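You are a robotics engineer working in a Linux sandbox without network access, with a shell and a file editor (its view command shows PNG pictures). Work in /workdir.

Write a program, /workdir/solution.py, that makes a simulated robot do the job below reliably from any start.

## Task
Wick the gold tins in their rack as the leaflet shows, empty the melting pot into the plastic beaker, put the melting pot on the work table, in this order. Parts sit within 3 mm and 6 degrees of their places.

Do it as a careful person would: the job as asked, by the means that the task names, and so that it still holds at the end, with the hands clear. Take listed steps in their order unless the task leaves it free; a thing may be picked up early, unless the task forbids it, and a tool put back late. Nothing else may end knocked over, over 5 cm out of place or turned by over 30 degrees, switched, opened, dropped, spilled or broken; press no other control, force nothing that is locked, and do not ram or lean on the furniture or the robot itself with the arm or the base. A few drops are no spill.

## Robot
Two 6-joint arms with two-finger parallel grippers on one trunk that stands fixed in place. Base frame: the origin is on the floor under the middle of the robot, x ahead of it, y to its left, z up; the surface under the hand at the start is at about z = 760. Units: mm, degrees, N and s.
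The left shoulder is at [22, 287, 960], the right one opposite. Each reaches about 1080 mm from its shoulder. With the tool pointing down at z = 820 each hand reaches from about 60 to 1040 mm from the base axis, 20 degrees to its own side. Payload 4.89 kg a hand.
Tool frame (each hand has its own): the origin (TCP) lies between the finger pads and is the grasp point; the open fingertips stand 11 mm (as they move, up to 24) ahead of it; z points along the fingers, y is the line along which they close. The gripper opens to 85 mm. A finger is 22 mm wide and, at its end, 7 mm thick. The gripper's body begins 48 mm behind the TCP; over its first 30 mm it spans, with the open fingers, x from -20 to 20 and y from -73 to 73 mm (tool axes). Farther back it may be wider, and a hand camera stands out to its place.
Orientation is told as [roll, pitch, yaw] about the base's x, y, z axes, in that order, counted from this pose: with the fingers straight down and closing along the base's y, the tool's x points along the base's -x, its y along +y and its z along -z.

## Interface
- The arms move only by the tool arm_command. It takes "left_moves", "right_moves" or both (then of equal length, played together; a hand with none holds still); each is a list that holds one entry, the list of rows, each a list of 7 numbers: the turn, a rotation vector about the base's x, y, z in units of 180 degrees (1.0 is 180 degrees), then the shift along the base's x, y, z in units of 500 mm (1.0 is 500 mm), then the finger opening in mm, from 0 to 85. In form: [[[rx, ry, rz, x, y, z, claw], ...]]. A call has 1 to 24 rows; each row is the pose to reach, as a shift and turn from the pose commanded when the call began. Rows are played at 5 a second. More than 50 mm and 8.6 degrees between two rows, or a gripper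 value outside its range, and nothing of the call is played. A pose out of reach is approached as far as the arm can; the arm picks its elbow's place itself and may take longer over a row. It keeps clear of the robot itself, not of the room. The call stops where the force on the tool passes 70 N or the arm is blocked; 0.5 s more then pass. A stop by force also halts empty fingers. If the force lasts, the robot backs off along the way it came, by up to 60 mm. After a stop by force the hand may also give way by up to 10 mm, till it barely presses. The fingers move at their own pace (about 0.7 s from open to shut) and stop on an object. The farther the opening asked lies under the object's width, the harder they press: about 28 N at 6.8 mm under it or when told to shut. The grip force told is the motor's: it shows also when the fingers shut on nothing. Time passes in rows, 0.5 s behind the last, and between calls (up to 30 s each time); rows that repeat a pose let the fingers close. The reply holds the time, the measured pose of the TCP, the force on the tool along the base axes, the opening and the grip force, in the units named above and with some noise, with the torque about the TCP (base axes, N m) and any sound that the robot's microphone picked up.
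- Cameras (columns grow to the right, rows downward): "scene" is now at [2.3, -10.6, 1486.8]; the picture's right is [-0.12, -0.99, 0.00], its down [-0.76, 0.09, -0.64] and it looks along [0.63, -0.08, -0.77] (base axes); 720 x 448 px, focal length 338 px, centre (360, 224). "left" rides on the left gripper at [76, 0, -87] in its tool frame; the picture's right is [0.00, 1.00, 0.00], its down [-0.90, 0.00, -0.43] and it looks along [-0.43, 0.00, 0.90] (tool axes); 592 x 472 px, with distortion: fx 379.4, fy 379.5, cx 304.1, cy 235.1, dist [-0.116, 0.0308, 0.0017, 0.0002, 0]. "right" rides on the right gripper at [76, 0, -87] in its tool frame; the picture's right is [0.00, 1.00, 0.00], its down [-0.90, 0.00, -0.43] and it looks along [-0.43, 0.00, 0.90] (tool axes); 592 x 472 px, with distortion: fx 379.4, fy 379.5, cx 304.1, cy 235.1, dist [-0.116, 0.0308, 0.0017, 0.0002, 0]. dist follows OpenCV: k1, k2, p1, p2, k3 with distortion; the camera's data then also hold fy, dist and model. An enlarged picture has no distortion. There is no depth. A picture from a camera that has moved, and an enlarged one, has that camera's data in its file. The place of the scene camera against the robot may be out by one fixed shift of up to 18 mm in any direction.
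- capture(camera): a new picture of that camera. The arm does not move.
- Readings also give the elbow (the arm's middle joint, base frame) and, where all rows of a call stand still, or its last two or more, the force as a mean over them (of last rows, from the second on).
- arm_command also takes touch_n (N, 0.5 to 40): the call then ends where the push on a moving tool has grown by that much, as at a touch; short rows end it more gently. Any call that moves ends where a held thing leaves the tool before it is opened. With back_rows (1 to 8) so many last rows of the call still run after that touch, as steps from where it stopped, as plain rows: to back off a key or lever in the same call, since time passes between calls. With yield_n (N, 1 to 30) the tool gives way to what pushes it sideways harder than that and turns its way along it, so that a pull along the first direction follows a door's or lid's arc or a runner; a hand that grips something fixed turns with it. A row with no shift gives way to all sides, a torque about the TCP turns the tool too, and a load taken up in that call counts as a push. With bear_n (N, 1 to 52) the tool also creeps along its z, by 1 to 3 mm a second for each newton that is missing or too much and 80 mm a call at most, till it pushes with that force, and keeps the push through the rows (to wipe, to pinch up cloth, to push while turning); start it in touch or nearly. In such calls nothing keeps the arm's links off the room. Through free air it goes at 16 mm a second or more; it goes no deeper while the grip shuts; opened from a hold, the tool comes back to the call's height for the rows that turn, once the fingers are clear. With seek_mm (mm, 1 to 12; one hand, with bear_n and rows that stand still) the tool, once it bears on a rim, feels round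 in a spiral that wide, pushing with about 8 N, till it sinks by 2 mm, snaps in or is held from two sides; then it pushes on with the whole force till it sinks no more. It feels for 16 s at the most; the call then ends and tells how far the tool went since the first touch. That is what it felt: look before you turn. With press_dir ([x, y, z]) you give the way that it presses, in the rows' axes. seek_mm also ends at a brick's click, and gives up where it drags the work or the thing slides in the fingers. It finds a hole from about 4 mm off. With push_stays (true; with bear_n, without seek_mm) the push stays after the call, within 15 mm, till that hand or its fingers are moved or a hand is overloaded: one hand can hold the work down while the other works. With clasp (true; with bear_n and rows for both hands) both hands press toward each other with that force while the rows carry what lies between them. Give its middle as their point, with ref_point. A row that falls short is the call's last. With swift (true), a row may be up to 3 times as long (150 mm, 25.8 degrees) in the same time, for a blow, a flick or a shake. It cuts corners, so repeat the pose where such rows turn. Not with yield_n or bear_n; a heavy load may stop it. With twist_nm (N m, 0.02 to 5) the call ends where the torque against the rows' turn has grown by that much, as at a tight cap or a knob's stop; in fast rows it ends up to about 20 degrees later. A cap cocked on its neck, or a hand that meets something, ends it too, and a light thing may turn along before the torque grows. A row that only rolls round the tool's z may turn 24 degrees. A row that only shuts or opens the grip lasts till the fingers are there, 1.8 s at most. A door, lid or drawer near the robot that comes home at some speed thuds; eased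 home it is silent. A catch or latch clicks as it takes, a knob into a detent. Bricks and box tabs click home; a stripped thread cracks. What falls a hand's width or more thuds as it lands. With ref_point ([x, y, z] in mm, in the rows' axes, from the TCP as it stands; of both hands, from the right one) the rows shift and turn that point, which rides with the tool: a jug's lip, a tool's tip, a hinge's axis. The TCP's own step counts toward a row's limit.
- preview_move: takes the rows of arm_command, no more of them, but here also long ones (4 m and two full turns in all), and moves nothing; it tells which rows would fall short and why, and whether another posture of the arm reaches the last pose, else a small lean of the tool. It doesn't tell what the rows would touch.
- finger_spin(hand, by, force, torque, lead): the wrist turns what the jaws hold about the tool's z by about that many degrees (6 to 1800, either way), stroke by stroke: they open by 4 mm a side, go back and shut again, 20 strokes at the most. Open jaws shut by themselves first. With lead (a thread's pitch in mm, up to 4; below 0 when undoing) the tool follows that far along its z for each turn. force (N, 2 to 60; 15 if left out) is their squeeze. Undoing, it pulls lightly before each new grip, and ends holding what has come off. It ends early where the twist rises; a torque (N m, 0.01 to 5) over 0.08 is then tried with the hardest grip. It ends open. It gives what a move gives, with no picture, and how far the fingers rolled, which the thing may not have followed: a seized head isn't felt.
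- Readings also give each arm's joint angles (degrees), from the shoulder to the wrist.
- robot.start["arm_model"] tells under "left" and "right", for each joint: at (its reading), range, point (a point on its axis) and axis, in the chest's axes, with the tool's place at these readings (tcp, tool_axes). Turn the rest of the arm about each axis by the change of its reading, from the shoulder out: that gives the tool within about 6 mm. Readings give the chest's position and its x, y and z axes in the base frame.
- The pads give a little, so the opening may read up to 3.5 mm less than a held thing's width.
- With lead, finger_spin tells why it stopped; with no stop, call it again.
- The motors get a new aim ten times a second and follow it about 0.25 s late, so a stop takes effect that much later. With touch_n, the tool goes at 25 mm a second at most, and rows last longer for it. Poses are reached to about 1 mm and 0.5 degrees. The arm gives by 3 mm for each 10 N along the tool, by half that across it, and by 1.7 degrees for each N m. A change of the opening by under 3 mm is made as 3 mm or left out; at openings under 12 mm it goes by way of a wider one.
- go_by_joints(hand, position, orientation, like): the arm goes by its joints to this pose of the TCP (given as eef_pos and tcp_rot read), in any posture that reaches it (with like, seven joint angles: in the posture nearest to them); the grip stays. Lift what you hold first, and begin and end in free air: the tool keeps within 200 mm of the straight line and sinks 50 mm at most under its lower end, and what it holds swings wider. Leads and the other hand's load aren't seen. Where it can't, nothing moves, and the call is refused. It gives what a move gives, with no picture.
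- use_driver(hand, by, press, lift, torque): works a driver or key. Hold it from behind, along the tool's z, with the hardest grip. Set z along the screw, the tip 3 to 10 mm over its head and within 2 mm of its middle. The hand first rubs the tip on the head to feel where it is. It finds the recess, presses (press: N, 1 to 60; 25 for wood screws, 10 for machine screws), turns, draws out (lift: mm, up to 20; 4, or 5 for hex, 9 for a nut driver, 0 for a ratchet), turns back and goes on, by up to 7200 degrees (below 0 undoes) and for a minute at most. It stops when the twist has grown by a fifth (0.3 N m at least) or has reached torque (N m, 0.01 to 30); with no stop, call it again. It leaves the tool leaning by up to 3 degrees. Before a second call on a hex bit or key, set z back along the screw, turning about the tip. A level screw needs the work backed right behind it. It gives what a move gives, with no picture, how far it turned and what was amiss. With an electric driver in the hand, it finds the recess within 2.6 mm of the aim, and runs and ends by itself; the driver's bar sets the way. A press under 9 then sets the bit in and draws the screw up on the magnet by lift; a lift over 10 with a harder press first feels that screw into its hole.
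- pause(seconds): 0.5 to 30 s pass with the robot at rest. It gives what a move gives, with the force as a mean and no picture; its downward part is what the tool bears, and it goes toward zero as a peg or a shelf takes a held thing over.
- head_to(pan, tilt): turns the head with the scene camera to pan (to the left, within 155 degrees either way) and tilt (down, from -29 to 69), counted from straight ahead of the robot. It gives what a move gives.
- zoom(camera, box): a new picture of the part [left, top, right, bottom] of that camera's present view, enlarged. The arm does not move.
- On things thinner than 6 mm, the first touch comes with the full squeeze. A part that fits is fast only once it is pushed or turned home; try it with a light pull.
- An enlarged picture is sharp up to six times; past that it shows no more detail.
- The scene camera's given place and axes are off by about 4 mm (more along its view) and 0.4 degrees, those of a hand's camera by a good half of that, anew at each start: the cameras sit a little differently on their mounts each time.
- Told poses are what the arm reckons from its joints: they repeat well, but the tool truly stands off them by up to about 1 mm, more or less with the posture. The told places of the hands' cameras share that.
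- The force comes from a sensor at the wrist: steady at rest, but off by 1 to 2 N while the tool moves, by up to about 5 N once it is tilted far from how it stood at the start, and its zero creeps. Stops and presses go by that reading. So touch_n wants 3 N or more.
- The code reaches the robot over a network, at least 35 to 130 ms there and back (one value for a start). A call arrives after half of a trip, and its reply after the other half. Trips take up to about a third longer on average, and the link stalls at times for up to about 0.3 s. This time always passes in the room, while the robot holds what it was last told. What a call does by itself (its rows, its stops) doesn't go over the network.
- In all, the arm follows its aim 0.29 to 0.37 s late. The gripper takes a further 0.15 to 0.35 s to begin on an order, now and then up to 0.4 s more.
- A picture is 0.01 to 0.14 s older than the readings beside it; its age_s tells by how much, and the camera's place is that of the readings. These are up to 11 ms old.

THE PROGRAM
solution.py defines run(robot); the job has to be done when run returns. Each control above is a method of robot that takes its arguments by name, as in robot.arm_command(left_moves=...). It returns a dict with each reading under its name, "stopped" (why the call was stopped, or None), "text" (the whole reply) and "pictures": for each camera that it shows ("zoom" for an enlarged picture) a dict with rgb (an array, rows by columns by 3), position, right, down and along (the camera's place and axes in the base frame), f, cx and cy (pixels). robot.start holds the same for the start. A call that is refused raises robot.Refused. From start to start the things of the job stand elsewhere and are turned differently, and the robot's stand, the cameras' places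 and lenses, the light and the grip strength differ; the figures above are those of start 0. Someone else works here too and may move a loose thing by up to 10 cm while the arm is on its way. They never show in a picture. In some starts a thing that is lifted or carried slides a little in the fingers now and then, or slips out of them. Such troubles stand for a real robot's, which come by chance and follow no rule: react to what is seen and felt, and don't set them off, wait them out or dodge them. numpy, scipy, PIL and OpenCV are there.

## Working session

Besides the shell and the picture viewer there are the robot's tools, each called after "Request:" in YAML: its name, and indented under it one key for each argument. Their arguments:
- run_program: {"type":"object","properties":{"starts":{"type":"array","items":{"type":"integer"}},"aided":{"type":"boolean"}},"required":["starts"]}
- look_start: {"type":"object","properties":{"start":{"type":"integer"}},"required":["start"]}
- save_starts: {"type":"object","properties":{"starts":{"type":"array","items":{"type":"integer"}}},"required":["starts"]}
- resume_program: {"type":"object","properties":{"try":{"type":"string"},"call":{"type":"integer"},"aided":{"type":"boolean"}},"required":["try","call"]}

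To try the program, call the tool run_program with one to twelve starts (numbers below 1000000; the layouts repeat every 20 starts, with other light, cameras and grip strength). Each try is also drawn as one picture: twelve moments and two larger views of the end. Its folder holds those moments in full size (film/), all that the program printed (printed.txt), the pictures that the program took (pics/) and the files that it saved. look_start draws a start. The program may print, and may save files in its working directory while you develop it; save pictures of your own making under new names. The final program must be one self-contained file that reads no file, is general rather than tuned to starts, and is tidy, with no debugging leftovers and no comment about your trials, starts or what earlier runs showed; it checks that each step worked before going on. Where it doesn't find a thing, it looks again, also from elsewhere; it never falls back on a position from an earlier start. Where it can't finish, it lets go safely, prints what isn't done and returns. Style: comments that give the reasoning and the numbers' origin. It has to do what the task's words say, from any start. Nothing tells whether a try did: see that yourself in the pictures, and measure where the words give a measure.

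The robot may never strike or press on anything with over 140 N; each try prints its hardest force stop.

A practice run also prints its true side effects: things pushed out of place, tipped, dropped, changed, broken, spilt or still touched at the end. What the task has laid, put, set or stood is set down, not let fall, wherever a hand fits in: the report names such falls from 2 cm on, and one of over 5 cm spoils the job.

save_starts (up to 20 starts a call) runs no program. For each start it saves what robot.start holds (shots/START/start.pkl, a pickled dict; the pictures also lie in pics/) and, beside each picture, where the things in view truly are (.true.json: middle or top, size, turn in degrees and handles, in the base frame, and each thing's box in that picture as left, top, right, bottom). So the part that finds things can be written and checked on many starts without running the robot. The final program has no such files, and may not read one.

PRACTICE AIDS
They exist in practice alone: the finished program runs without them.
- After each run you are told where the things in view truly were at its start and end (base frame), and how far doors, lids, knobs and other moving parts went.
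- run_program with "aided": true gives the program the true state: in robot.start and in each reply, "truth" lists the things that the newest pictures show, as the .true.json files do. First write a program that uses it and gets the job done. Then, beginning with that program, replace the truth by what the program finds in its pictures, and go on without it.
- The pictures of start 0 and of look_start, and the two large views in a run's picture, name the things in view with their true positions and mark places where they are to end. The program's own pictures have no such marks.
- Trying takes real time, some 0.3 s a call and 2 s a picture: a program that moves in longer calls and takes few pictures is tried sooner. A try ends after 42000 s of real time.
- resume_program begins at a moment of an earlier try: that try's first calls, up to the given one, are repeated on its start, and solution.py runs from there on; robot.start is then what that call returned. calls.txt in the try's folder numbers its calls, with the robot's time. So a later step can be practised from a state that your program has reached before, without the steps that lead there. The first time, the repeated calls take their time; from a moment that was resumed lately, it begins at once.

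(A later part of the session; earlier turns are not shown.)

```bash
cd /workdir; cat src/b_vision.py src/c_things.py
```

```text
# ---------------------------------------------------------------- picture tools

def finger_boxes(opening):
    """Boxes round the fingers and their links, as (low corner, high corner) in the tool's frame."""
    tip, gap = fingertip(opening), max(opening, 0) / 2
    boxes = [((-11, gap, tip - 38), (11, gap + 7, tip)),
             ((-11, gap + 5, tip - 42), (11, gap + 14, tip - 6)),
             ((-18, gap + 2, tip - 60), (18, gap + 34, tip - 39)),
             ((-20, max(gap - 12, 0), -92), (20, 74, tip - 60))]
    return [box for low, high in boxes
            for box in ((low, high), ((low[0], -high[1], low[2]), (high[0], -low[1], high[2])))]


def open_view(view):
    """1 where a picture shows the room, 0 at its border and where the hand's own fingers are."""
    if "open" not in view.cache:
        mask = np.zeros(view.rgb.shape[:2], np.uint8)
        mask[3:-3, 3:-3] = 1
        if view.tcp is not None:
            for low, high in finger_boxes(view.opening):
                sides = [np.linspace(a - 0.7, b + 0.7, 4) for a, b in zip(low, high)]
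                points = np.stack(np.meshgrid(*sides), -1).reshape(-1, 3) @ view.tool.T + view.tcp
                cv2.fillConvexPoly(mask, cv2.convexHull(view.project(points).astype(np.int32)), 0)
        view.cache["open"] = mask.astype(np.float32)
    return view.cache["open"]


def tones(view, blur):
    """Logarithms of the colours: their differences don't depend on the light's strength or cast."""
    blur = round(max(blur, 0.6), 1)
    if blur not in view.cache:
        view.cache[blur] = np.log(cv2.GaussianBlur(view.rgb.astype(np.float32), (0, 0), blur) + 20)
    return view.cache[blur]


def hues(view):
    """Per pixel log(red / green) and log(green / blue), counted from the white of the cloth."""
    if "hues" not in view.cache:
        logs = np.log(cv2.GaussianBlur(view.rgb.astype(np.float32), (0, 0), 0.8) + 6)
        ratios = logs[..., :2] - logs[..., 1:]
        pale = (logs[..., 1] > np.percentile(logs[..., 1], 50)) & (np.abs(ratios).max(-1) < 0.22)
        view.cache["hues"] = ratios - (np.median(ratios[pale], 0) if pale.mean() > 0.05 else 0)
    return view.cache["hues"]


def sample(image, pixels):
    pixels = np.asarray(pixels, np.float32)
    flat = pixels.reshape(-1, pixels.shape[-2], 2)
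    values = cv2.remap(image, flat[..., 0], flat[..., 1], cv2.INTER_LINEAR, borderMode=cv2.BORDER_REPLICATE)
    return values.reshape(pixels.shape[:-1] + image.shape[2:])


def pixels_per_mm(view, point):
    return view.f[0] / max(float(view.depth(point)), 40.0)


class Grid:
    """A level raster over the table: rows go with x, columns with y."""

    def __init__(self, middle, half, cell):
        self.middle, self.cell = np.array(middle[:2], float), cell
        counts = np.ceil(np.broadcast_to(half, 2) / cell)
        self.xy = np.stack(np.meshgrid(*[m + cell * np.arange(-n, n + 1) for m, n in zip(self.middle, counts)],
                                       indexing="ij"), -1)

    def pixels(self, view, z):
        return view.project(np.dstack([self.xy, np.full(self.xy.shape[:2], z)]))

    def stamp(self, points, weights):
        """A kernel that sums a map over these points, which are given from a thing's middle."""
        half = int(np.abs(points).max() / self.cell) + 2
        kernel = np.zeros((2 * half + 1, 2 * half + 1), np.float32)
        np.add.at(kernel, tuple(np.round(points / self.cell + half).astype(int).T), weights)
        return kernel


def summed(image, kernel):
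    return cv2.filter2D(image, -1, kernel, borderType=cv2.BORDER_CONSTANT)


def edge_map(view, grid, z, faint):
    """Edges as seen from above at height z: (cos, sin) of twice their direction, and what is in view.

    Twice the direction makes light-to-dark and dark-to-light alike. All edges much stronger
    than faint count the same, so the cloth's bold print averages out along an outline.
    """
    pixels = grid.pixels(view, z)
    image = sample(tones(view, 0.45 * grid.cell * pixels_per_mm(view, np.r_[grid.middle, z])), pixels)
    seen = (sample(open_view(view), pixels) > 0.99).astype(np.float32)
    dx, dy = (cv2.Sobel(image, cv2.CV_32F, *order, scale=1 / 8) for order in ((0, 1), (1, 0)))
    xx, yy, xy = (cv2.GaussianBlur((a * b).mean(-1), (0, 0), 0.7) for a, b in ((dx, dx), (dy, dy), (dx, dy)))
    weight = seen / (xx + yy + faint ** 2)
    return (xx - yy) * weight, 2 * xy * weight, seen


# An outline is an array of rows (x, y, z, three of its direction, half width). A half width
# of 0 is a plain edge; otherwise it is a wire or a thin wall with an edge on either side.

def ring(x, y, z, radius, count, half_width=0.0):
    a = (np.arange(count) + 0.5) * 2 * np.pi / count
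    return np.c_[x + radius * np.cos(a), y + radius * np.sin(a), 0 * a + z, -np.sin(a), np.cos(a), 0 * a, 0 * a + half_width]


def stroke(start, end, count, half_width=0.0):
    start, end = np.array(start, float), np.array(end, float)
    points = start + np.outer((np.arange(count) + 0.5) / count, end - start)
    return np.c_[points, np.tile(unit(end - start), (count, 1)), np.full(count, half_width)]


def oblong(x, y, z, spacing):
    corners = [np.array(c, float) for c in ((x, y, z), (-x, y, z), (-x, -y, z), (x, -y, z))]
    return np.vstack([stroke(a, b, int(np.linalg.norm(b - a) / spacing) + 2)
                      for a, b in zip(corners, corners[1:] + corners[:1])])


class Thing:
    """Where a thing is: the middle of its foot, and its axes."""

    def __init__(self, pos, axes=None, support=0.0):
        self.pos = np.array(pos, float)
        self.axes = np.eye(3) if axes is None else axes
        self.support = support  # the share of its outline that the pictures bear out

    @property
    def yaw(self):
        return heading(self.axes[:, 0])

    @property
    def tilt(self):
        return float(np.degrees(np.arccos(np.clip(self.axes[2, 2], -1, 1))))

    def at(self, points):
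        return np.asarray(points, float) @ self.axes.T + self.pos

    def seen_from(self, pos, axes):
        return Thing((self.pos - pos) @ axes, axes.T @ self.axes, self.support)

    def carried_by(self, pos, axes):
        return Thing(pos + axes @ self.pos, axes @ self.axes, self.support)


def outline_scores(views, grid, outline, foot, yaws=(0,), faint=0.012):
    """For each yaw, a map of how well a level outline fits the edges with the thing's foot at that height."""
    levels = [(outline[outline[:, 2] == z], [edge_map(view, grid, foot + z, faint) for view in views])
              for z in np.unique(outline[:, 2])]
    levels = [(part, np.sum(maps, 0)) for part, maps in levels]
    scores = []
    for yaw in yaws:
        total = seen = 0
        for part, (cos, sin, visible) in levels:
            points = (part[:, :3] @ spin(yaw).T)[:, :2]
            twice = 2 * (np.arctan2(part[:, 4], part[:, 3]) + np.radians(yaw + 90))
            total = total + summed(cos, grid.stamp(points, np.cos(twice))) + summed(sin, grid.stamp(points, np.sin(twice)))
            seen = seen + summed(visible, grid.stamp(points, np.ones(len(part))))
        scores.append(total / np.maximum(seen, 0.7 * len(outline) * len(views)))
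    return np.array(scores)


def tamed(misses, scale):
    """Misses far beyond the scale count little more than those near it."""
    return np.sign(misses) * scale * np.sqrt(np.log1p((misses / scale) ** 2))


def edges_near(view, points, directions, half_widths, reach, faint):
    """Looks across an outline, up to reach mm to either side, for the edge that runs along it.

    Returns the pixel found for each point, the direction across, and whether it was in view and found.
    """
    scale = pixels_per_mm(view, points.mean(0))
    pixels = view.project(points)
    along = unit(view.project(points + 0.1 * directions) - pixels)
    across = along[:, ::-1] * [1, -1]
    image = tones(view, min(0.15 * scale, 1.5))
    span = max(reach * scale, 2.0)
    offsets = np.linspace(-span, span, 2 * int(min(span * 2, 40)) + 1)
    half = max(1.0, 0.2 * scale)
    length = max(1.5, 0.7 * scale)

    def contrast(shift):
        middle = pixels[:, None] + across[:, None] * (offsets + shift[:, None])[..., None]
        change = sum(sample(image, middle + (k * length * along + half * across)[:, None])
                     - sample(image, middle + (k * length * along - half * across)[:, None]) for k in (-1, 0, 1)) / 3
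        return np.sqrt((change ** 2).mean(-1))

    widths = half_widths * view.f[0] / np.maximum(view.depth(points), 40)
    strength = np.sqrt(contrast(-widths) * contrast(widths)) if widths.any() else contrast(widths)
    liking = np.sqrt(strength) * (1 - 0.4 * (offsets / span) ** 2)  # of two edges, rather the nearer
    liking[:, 1:-1] *= (strength[:, 1:-1] >= strength[:, :-2]) & (strength[:, 1:-1] >= strength[:, 2:])
    best = liking[:, 1:-1].argmax(1) + 1
    before, peak, after = (strength[np.arange(len(best)), best + k] for k in (-1, 0, 1))
    offset = offsets[best] + np.clip((before - after) / (2 * (before - 2 * peak + after) - 1e-9), -1, 1) * (offsets[1] - offsets[0])
    visible = sample(open_view(view), pixels[None])[0] > 0.99
    found = visible & (peak > faint) & (peak >= before) & (peak >= after)
    return pixels + across * offset[:, None], across, visible, found


def fit(outline, guess, views, leeway, reaches=(3, 1.5, 0.8), faint=0.03):
    """Moves a thing until its outline lies on the pictures' edges.

    leeway says how far the guess may be out: mm along x, y, z and degrees about them; 0 holds
    that value. outline is an array, or a function of the camera's place in the thing's frame.
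    """
    leeway = np.array(leeway, float)
    free = leeway > 0

    def moved(values):
        change = np.zeros(6)
        change[free] = values
        return Thing(guess.pos + change[:3], Rotation.from_rotvec(np.radians(change[3:])).as_matrix() @ guess.axes)

    values = np.zeros(free.sum())
    for reach in reaches:
        thing, marks, in_view = moved(values), [], 0
        for view in views:
            rows = outline((view.eye - thing.pos) @ thing.axes) if callable(outline) else outline
            edge, across, visible, found = edges_near(view, thing.at(rows[:, :3]), rows[:, 3:6] @ thing.axes.T,
                                                      rows[:, 6], reach, faint)
            in_view += max(visible.sum(), 0.25 * len(rows))
            scale = pixels_per_mm(view, thing.pos)
            marks.append((view, rows[found, :3], edge[found], across[found] / (0.6 + 0.1 * scale)))

        def misses(values):
            thing = moved(values)
            gaps = [((view.project(thing.at(points)) - edge) * across).sum(1) for view, points, edge, across in marks]
            return np.r_[tamed(np.concatenate(gaps), max(0.7, reach / 2)), values / leeway[free]]

        result = least_squares(misses, values, max_nfev=12)
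        values = result.x
    thing = moved(values)
    thing.support = float((np.abs(result.fun[:-len(values)]) < tamed(1.3, max(0.7, reach / 2))).sum() / in_view)
    return thing


# ---------------------------------------------------------------- matched points

def features(view):
    if "features" not in view.cache:
        points, marks = cv2.SIFT_create(2500, contrastThreshold=0.025).detectAndCompute(
            cv2.cvtColor(view.rgb, cv2.COLOR_RGB2GRAY), open_view(view).astype(np.uint8))
        # OpenCV's SIFT tells its places a quarter of a pixel too far right and down.
        view.cache["features"] = np.array([p.pt for p in points]).reshape(-1, 2) - 0.25, marks
    return view.cache["features"]


def matches(views):
    """For each pair of pictures: their numbers and the pixels that look alike."""
    pairs = []
    for i, j in itertools.combinations(range(len(views)), 2):
        (first, marks_first), (second, marks_second) = features(views[i]), features(views[j])
        if min(len(first), len(second)) > 10:
            alike = cv2.BFMatcher(crossCheck=True).match(marks_first, marks_second)
            pairs.append((i, j, first[[m.queryIdx for m in alike]], second[[m.trainIdx for m in alike]]))
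    return pairs


def crossings(views):
    """The points in space where the rays of matched pixels meet."""
    points = [np.zeros((0, 3))]
    for i, j, first, second in matches(views):
        a, b, between = views[i].rays(first), views[j].rays(second), views[j].eye - views[i].eye
        normal = np.cross(a, b)
        square = (normal ** 2).sum(1) + 1e-12
        s, t = (np.cross(between, b) * normal).sum(1) / square, (np.cross(between, a) * normal).sum(1) / square
        good = (np.abs(normal @ between) < 0.004 * s * np.sqrt(square)) & (square > 0.01) & (np.minimum(s, t) > 100)
        points.append(views[i].eye + (a * s[:, None])[good])
    return np.vstack(points)


def calibrate(views, table):
    """How a hand's camera truly sits: the error that makes the cloth's print agree in all pictures.

    Returns that error and the table's height as this arm reckons it, or None with too few matches.
    """
    pairs = []
    for i, j, first, second in matches(views):
        near = np.flatnonzero(apart(views[i].on_level(first, table), views[j].on_level(second, table)) < 9)
        if len(near) >= 8:
            near = near[::max(1, len(near) // 60)]
            pairs.append((i, j, views[i].rays(first[near]) @ views[i].axes, views[j].rays(second[near]) @ views[j].axes))
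    if sum(len(pair[2]) for pair in pairs) < 100:
        return None
    # The mount's told spread, the table's, and for each picture the arm's own small error.
    spread = np.r_[[2.5] * 3, [0.25] * 3, 1.5, np.tile([0.3] * 3 + [0.03] * 3, len(views))]

    def misses(values, scale):
        errors = values * spread
        fixed = [view.corrected(errors[:6] + errors[7 + 6 * k:13 + 6 * k]) for k, view in enumerate(views)]
        gaps = []
        for i, j, first, second in pairs:
            rays = first @ fixed[i].axes.T
            points = fixed[i].eye + rays * ((table + errors[6] - fixed[i].eye[2]) / rays[:, 2:])
            gaps.append((unit(points - fixed[j].eye) @ fixed[j].axes - second)[:, :2].ravel() * fixed[j].f[0])
        return np.r_[2 * tamed(np.concatenate(gaps), scale), values]

    values = np.zeros(len(spread))
    for scale in (2.0, 0.5):
        values = least_squares(misses, values, args=(scale,), max_nfev=12).x
    errors = values * spread
    return errors[:6], table + errors[6]
# ---------------------------------------------------------------- the things of the job
# Sizes in mm, measured in enlarged pictures; heights count from a thing's foot.

RACK_TOP, POCKET_FLOOR, PIN_SHOULDER, PIN_TOP = 20.0, 12.0, 36.0, 61.0
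POCKETS = np.array([(x, y, POCKET_FLOOR) for y in (-31, 31) for x in (-31, 31)])
PINS = np.array([(x, y, 0.0) for y in (-31, 31) for x in (-72, 72)])
TIN_RADIUS, TIN_HEIGHT = 19.0, 19.0
WICK_HEIGHT, WICK_RADIUS, TAB_RADIUS = 40.0, 1.2, 7.5
BAR_HEIGHT, BAR_HOLES, RAIL_TOP = 8.0, (-72, -31, 31, 72), 15.0
BOARD_FLOOR = 4.0

RACK_EDGE = oblong(86, 58, RACK_TOP, 5)
RACK_OUTLINE = np.vstack([RACK_EDGE] + [ring(x, y, RACK_TOP, 20, 28) for x, y, _ in POCKETS])
FILLED_RACK_OUTLINE = np.vstack([RACK_EDGE] + [ring(x, y, PIN_SHOULDER, 6.5, 12) for x, y, _ in PINS])
TIN_RIM = ring(0, 0, TIN_HEIGHT - 0.45, TIN_RADIUS, 80, 0.55)
TAB_OUTLINE = ring(0, 0, 1.2, 7.27, 40)
BAR_OUTLINE = np.vstack([oblong(82, 8, BAR_HEIGHT, 4)] + [ring(x, 0, BAR_HEIGHT, 3.6, 12) for x in BAR_HOLES])


def tint(view, red, blue):
    """1 where log(red / green) and log(green / blue) lie in these ranges."""
    hue = hues(view)
    inside = (hue[..., 0] > red[0]) & (hue[..., 0] < red[1]) & (hue[..., 1] > blue[0]) & (hue[..., 1] < blue[1])
    return inside.astype(np.float32)


def brown(view):
    return tint(view, (0.24, 0.65), (0.45, 1.0))


def gold(view):
    return tint(view, (0.0, 0.75), (0.95, 9))


def teal(view):
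    return tint(view, (-1.3, -0.3), (-0.3, 0.15))


def colour_map(views, grid, z, colour):
    """The share of the pictures that show this colour at each place of the raster."""
    total = seen = 0
    for view in views:
        pixels = grid.pixels(view, z)
        visible = sample(open_view(view), pixels)
        total, seen = total + visible * sample(colour(view), pixels), seen + visible
    return (total / np.maximum(seen, 0.5)).astype(np.float32)


def patch(grid, half_x, half_y, yaw):
    """A kernel that averages a map over an oblong."""
    xs, ys = (np.arange(-half, half + 0.1, grid.cell / 2) for half in (half_x, half_y))
    points = np.stack(np.meshgrid(xs, ys), -1).reshape(-1, 2) @ spin(yaw)[:2, :2].T
    return grid.stamp(points, np.full(len(points), 1 / len(points)))


def best_places(grid, scores, yaws, foot, gap, count):
    """The best places in a stack of score maps, one map for each yaw. Each place found rules out
    those within gap mm along and across it."""
    best, found = scores.max(0), []
    for _ in range(count):
        at = np.unravel_index(np.argmax(best), best.shape)
        found.append(Thing(np.r_[grid.xy[at], foot], spin(yaws[int(np.argmax(scores[:, at[0], at[1]]))]), float(best[at])))
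        best[np.linalg.norm((grid.xy - grid.xy[at]) @ found[-1].axes[:2, :2] / gap, axis=-1) < 1] = -np.inf
    return found


def spot_rack_edges(views, middle, half, table):
    """For a hand's camera, in which the wood's sheen can wash out its colour."""
    grid, yaws = Grid(middle, np.add(half, 100), 2.0), np.arange(0, 180, 2)
    return best_places(grid, outline_scores(views, grid, RACK_OUTLINE, table, yaws), yaws, table, 20, 2)


def spot_rack(views, middle, half, table):
    """For the scene camera, whose place is too uncertain for the edges alone."""
    grid, yaws = Grid(middle, np.add(half, 100), 3.0), np.arange(0, 180, 4)
    wood = colour_map(views, grid, table + RACK_TOP, brown)
    scores = np.array([2 * summed(wood, patch(grid, 84, 56, yaw)) - 2 * summed(wood, patch(grid, 106, 78, yaw)) for yaw in yaws])
    return best_places(grid, scores + outline_scores(views, grid, RACK_OUTLINE, table, yaws), yaws, table, 120, 2)


def spot_bars(views, middle, half, foot):
    grid, yaws = Grid(middle, np.add(half, 90), 2.0), np.arange(0, 180, 3)
    paint = colour_map(views, grid, foot + BAR_HEIGHT, teal)
    # Teal along the bar and none beside it.
    scores = np.array([2 * summed(paint, patch(grid, 80, 7, yaw)) - 2.5 * summed(paint, patch(grid, 84, 24, yaw)) for yaw in yaws])
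    return best_places(grid, scores, yaws, foot, (150, 14), 3)


def spot_tins(views, middle, half, foot):
    grid = Grid(middle, np.add(half, 30), 1.25)
    shine = colour_map(views, grid, foot + TIN_HEIGHT / 2, gold)
    shine = 1.5 * summed(shine, patch(grid, 15, 15, 0)) - summed(shine, patch(grid, 32, 32, 0))
    # Highlights eat into the gold, so the rim has to tell the exact place.
    rims = outline_scores(views, grid, ring(0, 0, TIN_HEIGHT, TIN_RADIUS, 90), foot, faint=0.03)
    return best_places(grid, np.clip(shine, 0, 0.5) * (1 + 2 * rims), [0], foot, 34, 6)


def rod_map(view, scale):
    """Per pixel, from 0 to 1: how much it looks like part of an upright wick, which differs from
    what lies on both its sides and stays the same along its length."""
    key = ("rods", round(scale, 1))
    if key not in view.cache:
        coarse = np.stack(np.meshgrid(*[np.linspace(0, n - 1, 24) for n in view.size]), -1).reshape(-1, 2)
        points = view.eye + 300 * view.rays(coarse)
        along = cv2.resize(unit(view.project(points + UP) - view.project(points)).reshape(24, 24, 2), tuple(view.size.tolist()))
        across = along[..., ::-1] * [1, -1]
        pixels = np.stack(np.meshgrid(*[np.arange(n) for n in view.size]), -1)
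        image = tones(view, 0.5 * scale)

        def change(way, mm):
            return np.sqrt(((sample(image, pixels + way * (mm * scale)) - image) ** 2).mean(-1))

        beside = np.minimum(change(across, 2.6), change(across, -2.6))
        lengthwise = (change(along, 2.6) + change(along, -2.6)) / 2
        view.cache[key] = (beside / (beside + lengthwise + 0.03)).astype(np.float32)
    return view.cache[key]


def spot_wicks(views, middle, half, foot):
    grid = Grid(middle, half, 1.0)
    total = seen = 0
    for view in views:
        rods = rod_map(view, pixels_per_mm(view, np.r_[grid.middle, foot + 20]))
        for z in np.arange(8, WICK_HEIGHT - 2, 4):
            pixels = grid.pixels(view, foot + z)
            visible = sample(open_view(view), pixels)
            total, seen = total + visible * (sample(rods, pixels) - 0.2), seen + visible / 8
    rods = total / 8 / np.maximum(seen, 0.75 * len(views))
    tabs = outline_scores(views, grid, TAB_OUTLINE, foot)[0]
    return best_places(grid, (rods + 0.5 * cv2.dilate(tabs, np.ones((3, 3))))[None], [0], foot, 14, 8)


def facing(rows, eye):
    """For each row of a ring round the z axis: is it on the camera's side of the wall's two outlines?"""
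    return ((eye[:2] - rows[:, :2]) * rows[:, :2]).sum(1) > 0


def flanks(eye, low, high, count):
    """The two outlines of a round wall; low and high are its (radius, z) at both ends."""
    towards, spread = heading(eye), np.degrees(np.arccos(min(high[0] / max(np.hypot(*eye[:2]), 1e-6), 1)))
    return np.vstack([stroke(*[spin(towards + side * spread) @ [radius, 0, z] for radius, z in (low, high)], count)
                      for side in (-1, 1)])


def tin_outline(eye):
    base = ring(0, 0, 1, TIN_RADIUS, 80)
    return np.vstack([TIN_RIM, base[facing(base, eye)], flanks(eye, (TIN_RADIUS, 2), (TIN_RADIUS, TIN_HEIGHT - 4), 5)])


def held_tin_outline(eye):
    """Only the near and far arcs: the jaws press the sides in, which would make the tin seem farther off."""
    rows = tin_outline(eye)
    return rows[np.abs(rows[:, :3] @ unit(np.cross(UP, eye))) < 11]


def wick_outline(eye):
    tip = ring(0, 0, WICK_HEIGHT, 0.8, 16)
    return np.vstack([TAB_OUTLINE, tip[~facing(tip, eye)], stroke((0, 0, 8), (0, 0, WICK_HEIGHT - 1), 20, WICK_RADIUS)])


# The beaker and the pot are told by the middle of their rims; the pot's x points away from its handle.
BEAKER_HEIGHT, BEAKER_RADIUS = 90.0, 35.0
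POT_DEPTH, POT_RADIUS, POT_LIP, HOT_PLATE = 63.0, 69.0, 62.0, 72.0
HANDLE_END, HANDLE_LEVEL = 192.0, -3.5
BEAKER_OUTLINE = np.vstack([ring(0, 0, 0, BEAKER_RADIUS, 90, 0.8), ring(0, 0, 2 - BEAKER_HEIGHT, 30, 40, 0.6)])
POT_RIM = np.vstack([ring(0, 0, 0, radius, 120) for radius in (59.5, POT_RADIUS)])
POT_RIM = POT_RIM[np.abs(POT_RIM[:, 0]) > 32]  # the spouts at both sides aren't round
HANDLE = np.vstack([stroke((-a, side * wide, HANDLE_LEVEL), (-b, side * narrow, HANDLE_LEVEL), 16, 1.5)
                    for side in (-1, 1) for a, b, wide, narrow in ((77, 145, 15.4, 11), (145, 178, 11, 11))])
POT_OUTLINE = np.vstack([POT_RIM, HANDLE])


def spot_beaker(views, middle, half, table):
    """It may stand on the table, on a coaster 11 mm thick, or aslant on both."""
    grid, found = Grid(middle, np.add(half, 40), 1.2), []
    for rim in table + BEAKER_HEIGHT + np.array([0, 5, 11]):
        scores = outline_scores(views, grid, ring(0, 0, 0, BEAKER_RADIUS, 180), rim, faint=0.006)
        found += best_places(grid, scores, [0], rim, 30, 3)
    return distinct(found, 30)


def fit_beaker(guess, views):
    leans = [np.eye(3)] + [turn(spin(way)[:, 0], 12) for way in range(0, 360, 60)]
    fits = [fit(BEAKER_OUTLINE, Thing(guess.pos, axes), views, (4, 4, 4, 6, 6, 0), (5, 2.5, 1.2), 0.015) for axes in leans]
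    return max(fits, key=lambda beaker: beaker.support)


def spot_pot(views, middle, half, rim):
    grid, yaws = Grid(middle, np.add(half, 70), 2.0), np.arange(-90, 91, 1.5)
    bowls = best_places(grid, outline_scores(views, grid, POT_RIM, rim, (0, 90)), (0, 0), rim, 50, 3)
    found = []
    for bowl in bowls:
        near = Grid(bowl.pos, HANDLE_END + 10, 1.5)
        scores = outline_scores(views, near, POT_OUTLINE, rim, yaws)
        found += best_places(near, np.where(apart(near.xy, bowl.pos) < 8, scores, -1), yaws, rim, 50, 1)
    return distinct(found, 50)


def find_leaflet(views, table):
    """The leaflet's easel, from the points of its print, which lie on a plane that leans back by 30 degrees.

    It is told by the left end of its front foot, with x to its back.
    """
    points = crossings(views) - table * UP
    points = points[(points[:, 2] > 30) & (points[:, 2] < 275)]
    best = np.zeros((0, 3)), 0
    for yaw in np.arange(-45, 45, 0.5):
        feet = points @ spin(yaw) - np.outer(points[:, 2], [np.tan(np.radians(30)), 0, 0])
        alike = np.abs(feet[:, :1] - feet[:, 0]) < 2.5
        if len(feet) and alike.sum(1).max() > len(best[0]):
            best = feet[alike[alike.sum(1).argmax()]], yaw
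    feet, yaw = best
    if len(feet) < 60:
        return None
    # The print ends 15 mm inside the edge; the last few points may be strays.
    return Thing(spin(yaw) @ [np.median(feet[:, 0]), np.sort(feet[:, 1])[-4] + 18, table], spin(yaw))


def bare_cloth(views, grid, table):
    """For each place of the raster, how far it is to the nearest thing that isn't cloth.

    The cloth is smooth and white but for its green sprigs, so a warm colour or a sharp edge away from
    any green is something else. Most views have to agree, as the arm's shadow has edges too.
    """
    def disc(mm):
        return cv2.getStructuringElement(cv2.MORPH_ELLIPSE, (int(mm / grid.cell) | 1,) * 2)

    foreign = seen = sprigs = 0
    for view in views:
        pixels = grid.pixels(view, table)
        image = sample(tones(view, 0.5 * grid.cell * pixels_per_mm(view, np.r_[grid.middle, table])), pixels)
        visible = cv2.erode(sample(open_view(view), pixels), disc(16)) > 0.99
        red, green, blue = cv2.split(cv2.morphologyEx(image, cv2.MORPH_CLOSE, disc(24)) - image)  # darker than around
        leaf = ((green > 0.15) & (red > green + 0.015) & (blue > green + 0.04)).astype(np.uint8)
        leaf = cv2.morphologyEx(leaf, cv2.MORPH_OPEN, np.ones((2, 2), np.uint8))
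        edge = (np.hypot(*np.gradient(image.mean(-1), grid.cell)) > 0.012) & (cv2.dilate(leaf, disc(30)) == 0)
        warmth = cv2.blur(sample(hues(view), pixels)[..., 0], (3, 3))
        odd = edge | (warmth > 0.1) & (green < 0.15) | (warmth < -0.3)
        foreign, seen, sprigs = foreign + (odd & visible), seen + visible, sprigs + leaf * visible
    taken = cv2.blur(((foreign > 0.6 * seen) | (seen == 0)).astype(np.float32), (5, 5)) > 0.3
    room = cv2.distanceTransform(np.pad(~taken, 1).astype(np.uint8), cv2.DIST_L2, 5)[1:-1, 1:-1] * grid.cell
    return room * cv2.dilate((sprigs > 0).astype(np.uint8), disc(110))  # white without sprigs may be paper


def distinct(things, gap):
    """The best first, without those that lie within gap mm of a better one."""
    kept = []
    for thing in sorted(things, key=lambda thing: -thing.support):
        if all(apart(thing.pos, other.pos) > gap for other in kept):
            kept.append(thing)
    return kept
```

```bash
cd /workdir; cat src/d_room.py src/e_job.py
```

```text
# ---------------------------------------------------------------- keeping clear
# An obstacle is an array of balls (x, y, z, radius). Big or tippy things get a margin in their radius.

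HAND_BOXES = [((-53, -39, -200), (39, 39, -80)), ((38, -17, -126), (102, 17, -80))]  # the gripper's base; the camera


def balls(thing, outlines, radius):
    points = thing.at(np.vstack(outlines)[:, :3])
    return np.c_[points, np.full(len(points), radius)]


def leaflet_balls(leaflet):
    """A tent 420 mm long: the board up to its top, 265 mm high, and the strut behind it."""
    return balls(leaflet, [stroke((foot, y, 0), (156, y, 268), 26) for foot in (0, 193) for y in np.arange(0, -421, -15)], 14)


def beaker_balls(beaker):
    return balls(beaker, [ring(0, 0, -z, BEAKER_RADIUS + 7 * (z == 0), 30) for z in range(0, 90, 10)], 10)


def pot_balls(pot, radius=10):
    """The bowl with its spouts, the handle, and the hook across from it."""
    return balls(pot, [ring(0, 0, -z, r, 48) for z, r in ((0, 73), (15, 60), (30, 56), (45, 52), (56, 42))]
                 + [HANDLE, ring(11 - HANDLE_END, 0, 0, 11, 8), stroke((70, 0, 0), (100, 0, -10), 4)], radius)


def rack_balls(rack):
    pins = [balls(rack, [stroke(pin + low * UP, pin + high * UP, 6) for pin in PINS], radius)
            for low, high, radius in ((RACK_TOP, PIN_SHOULDER - 3, 6.5), (PIN_SHOULDER, PIN_TOP, 3))]
    return np.vstack(pins + [balls(rack, [oblong(86, 58, RACK_TOP - 7, 5)], 0)])


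def clearance(arm, pos, angles, opening, obstacles, load=None, near=None):
    """The least gap (mm) between the obstacles and the hand, its load (a box in the tool's frame), the wrist
    and the forearm. Minus infinity where the arm can't take the pose."""
    joints = arm.solve(pos, angles, near)
    if joints is None:
        return -np.inf
    axes = tool_axes(*angles)
    gaps = [100.0]
    close = obstacles[np.linalg.norm(obstacles[:, :3] - pos, axis=1) < 300]
    if len(close):
        local = (close[:, :3] - pos) @ axes
        for low, high in finger_boxes(opening) + HAND_BOXES + ([] if load is None else [load]):
            gaps.append((np.linalg.norm(local - np.clip(local, low, high), axis=1) - close[:, 3]).min())
    # The links are tubes of 42 mm radius; the wrist's last two axes cross 242 mm behind the TCP.
    elbow, forearm, wrist = arm.links(joints)[3][3:6]
    cross = pos - 242 * axes[:, 2]
    tubes = [(elbow, forearm), (forearm - 0.2 * (wrist - forearm), wrist), (wrist - 0.15 * (cross - wrist), cross),
             (cross - 20 * axes[:, 2], cross + 60 * axes[:, 2])]
    for start, end in tubes if len(obstacles) else []:
        share = np.clip((obstacles[:, :3] - start) @ (end - start) / ((end - start) ** 2).sum(), 0, 1)
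        gaps.append((np.linalg.norm(obstacles[:, :3] - start - np.outer(share, end - start), axis=1) - obstacles[:, 3]).min() - 42)
    return float(min(gaps))


def route(arm, pos, angles, obstacles, load=None):
    """The stops of a clear way to a pose: straight if it can be, else over a higher level, turning on
    the way, first or last. None if there is no such way."""
    start, begin = arm.aim_pos, arm.angles
    pos, angles = np.array(pos, float), np.array(angles, float)
    opening = max(arm.opening, arm.claw)

    def gap(at, turned):
        return clearance(arm, at, turned, opening, obstacles, load)

    def clear(stops):
        for (a, from_angles), (b, to_angles) in zip([(start, begin)] + stops, stops):
            count = int(np.linalg.norm(b - a) / 20 + np.abs(to_angles - from_angles).sum() / 10) + 2
            if any(gap(a + t * (b - a), from_angles + t * (to_angles - from_angles)) < wanted
                   for t in np.linspace(0, 1, count)[1:]):
                return False
        return True

    wanted = max(min(8.0, gap(start, begin) - 1, gap(pos, angles) - 1), -8.0)
    ways = [[(pos, angles)], [(start, angles), (pos, angles)], [(pos, begin), (pos, angles)]]
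    for level in max(start[2], pos[2]) + np.array([0, 40, 100, 200]):
        above_start, above_end = np.r_[start[:2], level], np.r_[pos[:2], level]
        ways += [[(above_start, begin)] + middle + [(above_end, angles), (pos, angles)]
                 for middle in ([], [(above_start, angles)], [(above_end, begin)])]
    return next(filter(clear, ways), None)
# ---------------------------------------------------------------- what is where

class Kind:
    """How a kind of part is seen, held and seated."""

    def __init__(self, name, outline, half_size, spot, least_score, levels, wide, shut, grip_height, seats, slack):
        self.name, self.outline, self.spot, self.least_score = name, outline, spot, least_score
        self.half_size = np.array(half_size, float)
        self.is_round = half_size[0] == half_size[1]
        self.levels = levels  # the heights that it may stand at: (beside the rack, on the rack)
        self.wide, self.shut = wide, shut  # the openings to come down with and to hold with
        self.grip_height = grip_height  # of the fingertips over the part's foot
        self.seats, self.slack = [tuple(seat) for seat in seats], slack

    def corners(self, thing):
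        return thing.at((np.array(list(itertools.product((-1, 1), (-1, 1), (0, 2))))) * self.half_size)

    def measure(self, guess, views):
        """Fits a part to several pictures: upright, or leaning if that fits clearly better."""
        about_z = 0 if self.is_round else 3
        upright = fit(self.outline, guess, views, (3, 3, 3, 0, 0, about_z))
        middle, fits = self.half_size[2] * UP, [upright]
        for way in range(0, 360, 60) if upright.support < 0.7 else ():
            axes = turn(spin(way)[:, 0], 10) @ guess.axes
            fits.append(fit(self.outline, Thing(guess.at(middle) - axes @ middle, axes), views, (4, 4, 3, 8, 8, about_z), (5, 2.5, 1.2, 0.8)))
        return max(fits, key=lambda thing: thing.support + 0.12 * (thing is upright))

    def balls(self, thing):
        if self is WICK:
            return balls(thing, [stroke((0, 0, 0), (0, 0, WICK_HEIGHT), 10)], 4)
        top = 2 * self.half_size[2]
        return balls(thing, [ring(0, 0, top, TIN_RADIUS, 30) if self.is_round else oblong(*self.half_size[:2], top, 4)], 0)


# A tin is foil: the jaws are asked for just 2 mm under its width. They take its upper 9 mm, as it sinks
# 8 mm into the rack. A wick is taken by its top, so the fingers stay over the tin and hide little of the tab.
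# A wick has 2.4 mm of play in the bar's hole, and gets half of that as its slack.
TIN = Kind("tin", tin_outline, (TIN_RADIUS, TIN_RADIUS, TIN_HEIGHT / 2), spot_tins, 0.7,
           ((BOARD_FLOOR, 0.0), (POCKET_FLOOR, RACK_TOP)), 52, 35, 10, POCKETS, 2.5)
WICK = Kind("wick", wick_outline, (TAB_RADIUS, TAB_RADIUS, WICK_HEIGHT / 2), spot_wicks, 0.4,
            ((1.0,), (POCKET_FLOOR + 1, RACK_TOP)), 18, 0, 27, POCKETS + UP, 1.2)
BAR = Kind("bar", BAR_OUTLINE, (82, 8, BAR_HEIGHT / 2), spot_bars, 0.7,
           ((RAIL_TOP, 0.0), (PIN_SHOULDER,)), 30, 12, 0.5, [(0, y, PIN_SHOULDER) for y in (-31, 31)], 2.5)

TABLE = 760.0  # the task's figure; each arm's own reckoning comes with its camera's calibration


class Bench:
    """What is known of the table, how to find out more, and how to move over it."""

    def __init__(self, robot):
        self.robot = robot
        self.left, self.right = Arm(robot, "left"), Arm(robot, "right")
        self.table = {self.left: TABLE, self.right: TABLE}
        self.rack = self.beaker = self.pot = self.leaflet = None
        self.loose = {TIN: [], WICK: [], BAR: []}  # parts that wait
        self.placed = {TIN: {}, WICK: {}, BAR: {}}  # by seat, in the rack's frame
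        self.store = {}  # where each kind of part was found

    # ------------------------------------------------------------ moving

    def obstacles(self, *without):
        found = [np.zeros((0, 4))]
        for thing, shape in ((self.leaflet, leaflet_balls), (self.beaker, beaker_balls), (self.pot, pot_balls), (self.rack, rack_balls)):
            if thing is not None and thing not in without:
                found.append(shape(thing))
        for kind in self.loose:
            found += [kind.balls(thing) for thing in self.loose[kind] if thing not in without]
            found += [kind.balls(thing.carried_by(self.rack.pos, self.rack.axes)) for thing in self.placed[kind].values()]
        return np.vstack(found)

    def travel(self, arm, pos, angles, load=None, without=(), **pace):
        """Goes by a clear way; load is a box in the tool's frame."""
        stops = route(arm, pos, angles, self.obstacles(*without), load)
        if stops is None:
            raise Trouble(f"the {arm.name} arm has no clear way")
        for stop, turned in stops:
            if np.linalg.norm(stop - arm.aim_pos) + np.abs(turned - arm.angles).sum() > 0.01:
                stopped = arm.move(stop, turned, **pace)
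                if stopped:
                    raise Trouble(f"the {arm.name} arm didn't get through: {stopped}")

    def park(self, arm):
        """High up at its own side, out of the scene camera's view of the table and of the other arm's way."""
        arm.claw = 85.0
        side = 1 if arm is self.left else -1
        self.travel(arm, (480, 440 * side, TABLE + 420), (180, 50, 0) if arm.flipped else (0, 0, 0))

    def views_of(self, arm, target, stands, margin=None):
        """Pictures of a place from stands (distance, yaw, slant); those that the arm can't take are left out."""
        views = []
        for stand in stands:
            pos, angles = arm.camera_at(target, *stand)
            if clearance(arm, pos, angles, arm.claw, self.obstacles()) > 8:
                with contextlib.suppress(Trouble):
                    self.travel(arm, pos, angles)
                    views.append(arm.look() if margin is None else arm.look(target, margin))
        return views

    # ------------------------------------------------------------ finding things

    def overview(self):
        """Rough places from the scene camera, with the head turned further to each side if need be."""
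        pan, tilt = self.robot.start["head pan, tilt"]
        for arm in (self.left, self.right):
            self.park(arm)
        for shift in (0, 25, -25):
            if shift:
                self.robot.head_to(pan=pan + shift, tilt=tilt)
            views = [View(self.robot.capture(camera="scene")["pictures"]["scene"])]
            middle, half = (550, 0), (300, 520)  # what the hands can reach of the table
            rack = spot_rack(views, middle, half, TABLE)[0]
            if self.rack is None and rack.support > 0.72:
                self.rack = rack
            for kind in (TIN, BAR):
                things = kind.spot(views, middle, half, TABLE + kind.levels[0][0])[:len(kind.seats)]
                places = [thing.pos for thing in things if thing.support > kind.least_score]
                if places and kind not in self.store:
                    self.store[kind] = np.mean(places, 0)
            if self.rack is not None and len(self.store) == 2:
                self.store[WICK] = self.store[BAR] - [30, 0, 0]  # the wicks stand round the bars' board
                return spot_pot(views, (720, 250), 280, TABLE + HOT_PLATE + POT_DEPTH)[0]
        raise Trouble("the rack, the tins and the bars aren't all in sight")

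    def calibrated(self, arm, views):
        result = calibrate(views, TABLE)
        if result is None:
            raise Trouble(f"the {arm.name} camera sees too little of the cloth to measure with")
        arm.camera_error, self.table[arm] = result
        return [view.corrected(arm.camera_error) for view in views]

    def survey_left(self):
        """The left hand's camera measures itself, the tins, the pot and the beaker, all from well above them."""
        pot = self.overview()
        arm, tins = self.left, self.store[TIN]
        between = (tins + pot.pos) / 2 * [1, 1, 0] + [20, -30, TABLE + 60]
        back = self.views_of(arm, between + [0, 100, 0], [(420, 0, 15)])
        back += self.views_of(arm, between, [(400, 40, 38), (420, 0, 25), (400, -40, 38)])
        views = self.calibrated(arm, back + self.views_of(arm, tins, [(340, -60, 30), (300, 0, 20), (330, 70, 15)]))
        self.note(arm, TIN, views[len(back):], tins, 160)
        self.find_pot(views[:len(back)], between)
        self.find_beaker(arm, views[:len(back)], between, 0)

    def survey_right(self):
        """The right hand's camera measures the leaflet first, from above its top, as the wrist works close to it."""
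        arm, board = self.right, self.store[WICK] * [1, 1, 0] + TABLE * UP
        views = []
        for shift in ((60, -230, 130), (60, -330, 160), (160, -200, 160)):
            for along, stand in ((-50, (400, -30, 30)), (0, (400, -50, 45)), (60, (400, -75, 40))):
                views += self.views_of(arm, board + shift + [along, 0, 0], [stand])
            self.leaflet = find_leaflet(views, TABLE)
            if self.leaflet is not None:
                break
        else:
            raise Trouble("the leaflet isn't in sight, so the right arm can't keep clear of it")
        far = len(views)
        views = self.calibrated(arm, views + self.views_of(arm, board, [(330, -130, 35), (330, -90, 42), (330, -45, 42), (300, 0, 25)]))
        self.leaflet = find_leaflet(views[:far], self.table[arm]) or self.leaflet
        for kind in (BAR, WICK):
            self.note(arm, kind, views[far:], board, 160)

    def find_pot(self, views, middle):
        arm, rim = self.left, self.table[self.left] + HOT_PLATE + POT_DEPTH
        for shift in ((0, 0, 0), (100, 150, 0), (100, -100, 0), None):
            for guess in spot_pot(views, middle, 300, rim)[:2] if views else []:
                pot = fit(POT_OUTLINE, guess, views, (4, 4, 3, 0, 0, 3))
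                if guess.support > 0.55 and pot.support > 0.4:
                    self.pot = pot
                    return
            if shift is not None:
                views = self.views_of(arm, np.r_[middle[:2], rim] + shift, [(330, 25, 25), (330, -25, 25)])
        raise Trouble("the melting pot isn't in sight")

    def find_beaker(self, arm, views, middle, yaw):
        """The clear beaker shows only by its faint rim, so each likely place is looked at closely, towards
        about this yaw. Returns the last picture, from where the hand still is."""
        table = self.table[arm]
        for shift in ((0, 0, 0), (0, 120, 0), (0, -120, 0), None):
            guesses = spot_beaker(views, middle, 280, table) if views else []
            for guess in [g for g in guesses if g.support > 0.35 and apart(g.pos, self.pot.pos) > 95][:2]:
                close = self.views_of(arm, guess.pos - 30 * UP, [(300, yaw - 35, 30), (330, yaw + 35, 40)], 75)
                beaker = fit_beaker(guess, close) if close else None
                if beaker is not None and beaker.support > 0.42:
                    self.beaker = beaker
                    return close[-1]
            if shift is not None:
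                stands = [(380, yaw + 35, 35), (360, yaw, 25), (380, yaw - 35, 35)]
                views = self.views_of(arm, np.r_[middle[:2], table + 60] + shift, stands)
        raise Trouble("the beaker isn't in sight")

    def measure_rack(self, arm, view):
        """Measures the rack anew, as it is loose. False if the picture doesn't show it well enough."""
        outline = FILLED_RACK_OUTLINE if len(self.placed[TIN]) > 1 else RACK_OUTLINE
        rack = fit(outline, self.rack, [view], (4, 4, 2, 0, 0, 4), (3, 1.5, 0.8))
        if rack.support < 0.6:
            for guess in spot_rack_edges([view], self.rack.pos, 110, self.table[arm]):
                guess.axes = spin(self.rack.yaw + wrap(guess.yaw - self.rack.yaw, 180))
                rack = max(rack, fit(outline, guess, [view], (5, 5, 2, 0, 0, 5), (5, 2.5, 1.2, 0.8)), key=lambda r: r.support)
        if rack.support > 0.45:
            self.rack = rack
        return rack.support > 0.45

    def on_rack(self, pos):
        return bool((np.abs((pos - self.rack.pos) @ self.rack.axes)[:2] < (88, 60)).all())

    def seated(self, kind, thing):
        """Books a part as placed if it sits on a seat."""
        local = thing.seen_from(self.rack.pos, self.rack.axes)
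        for seat in kind.seats:
            in_line = kind.is_round or abs(wrap(local.yaw, 180)) < 3
            if apart(local.pos, seat) < kind.slack and abs(local.pos[2] - seat[2]) < 2.5 and local.tilt < 4 and in_line:
                self.placed[kind][seat] = local
                return True
        return False

    def note(self, arm, kind, views, middle, half):
        """Renews what is known of the parts of a kind within half mm of a place."""
        self.loose[kind] = [thing for thing in self.loose[kind] if np.abs(thing.pos - middle)[:2].max() > half - 10]
        known, found = [self.rack.at(place) for place in list(self.placed[kind]) + list(PINS)], []  # pins look like wicks
        for on_rack, levels in enumerate(kind.levels):
            for level in levels if views else ():
                for guess in kind.spot(views, middle, half, self.table[arm] + level):
                    if guess.support > kind.least_score and self.on_rack(guess.pos) == on_rack:
                        if all(apart(guess.pos, place) > 12 for place in known):
                            found.append(kind.measure(guess, views))
        for thing in distinct(found, 12):
            if thing.support > 0.5 and all(apart(thing.pos, other.pos) > 12 for other in self.loose[kind]):
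                if not self.seated(kind, thing):
                    self.loose[kind].append(thing)

    def search(self, arm, kind, middle):
        arm.claw = 85.0
        middle = np.r_[middle[:2], self.table[arm]]
        views = self.views_of(arm, middle, [(330, yaw, slant) for yaw, slant in ((-100, 38), (-50, 38), (0, 25), (60, 20))])
        self.note(arm, kind, views, middle, 150)
```

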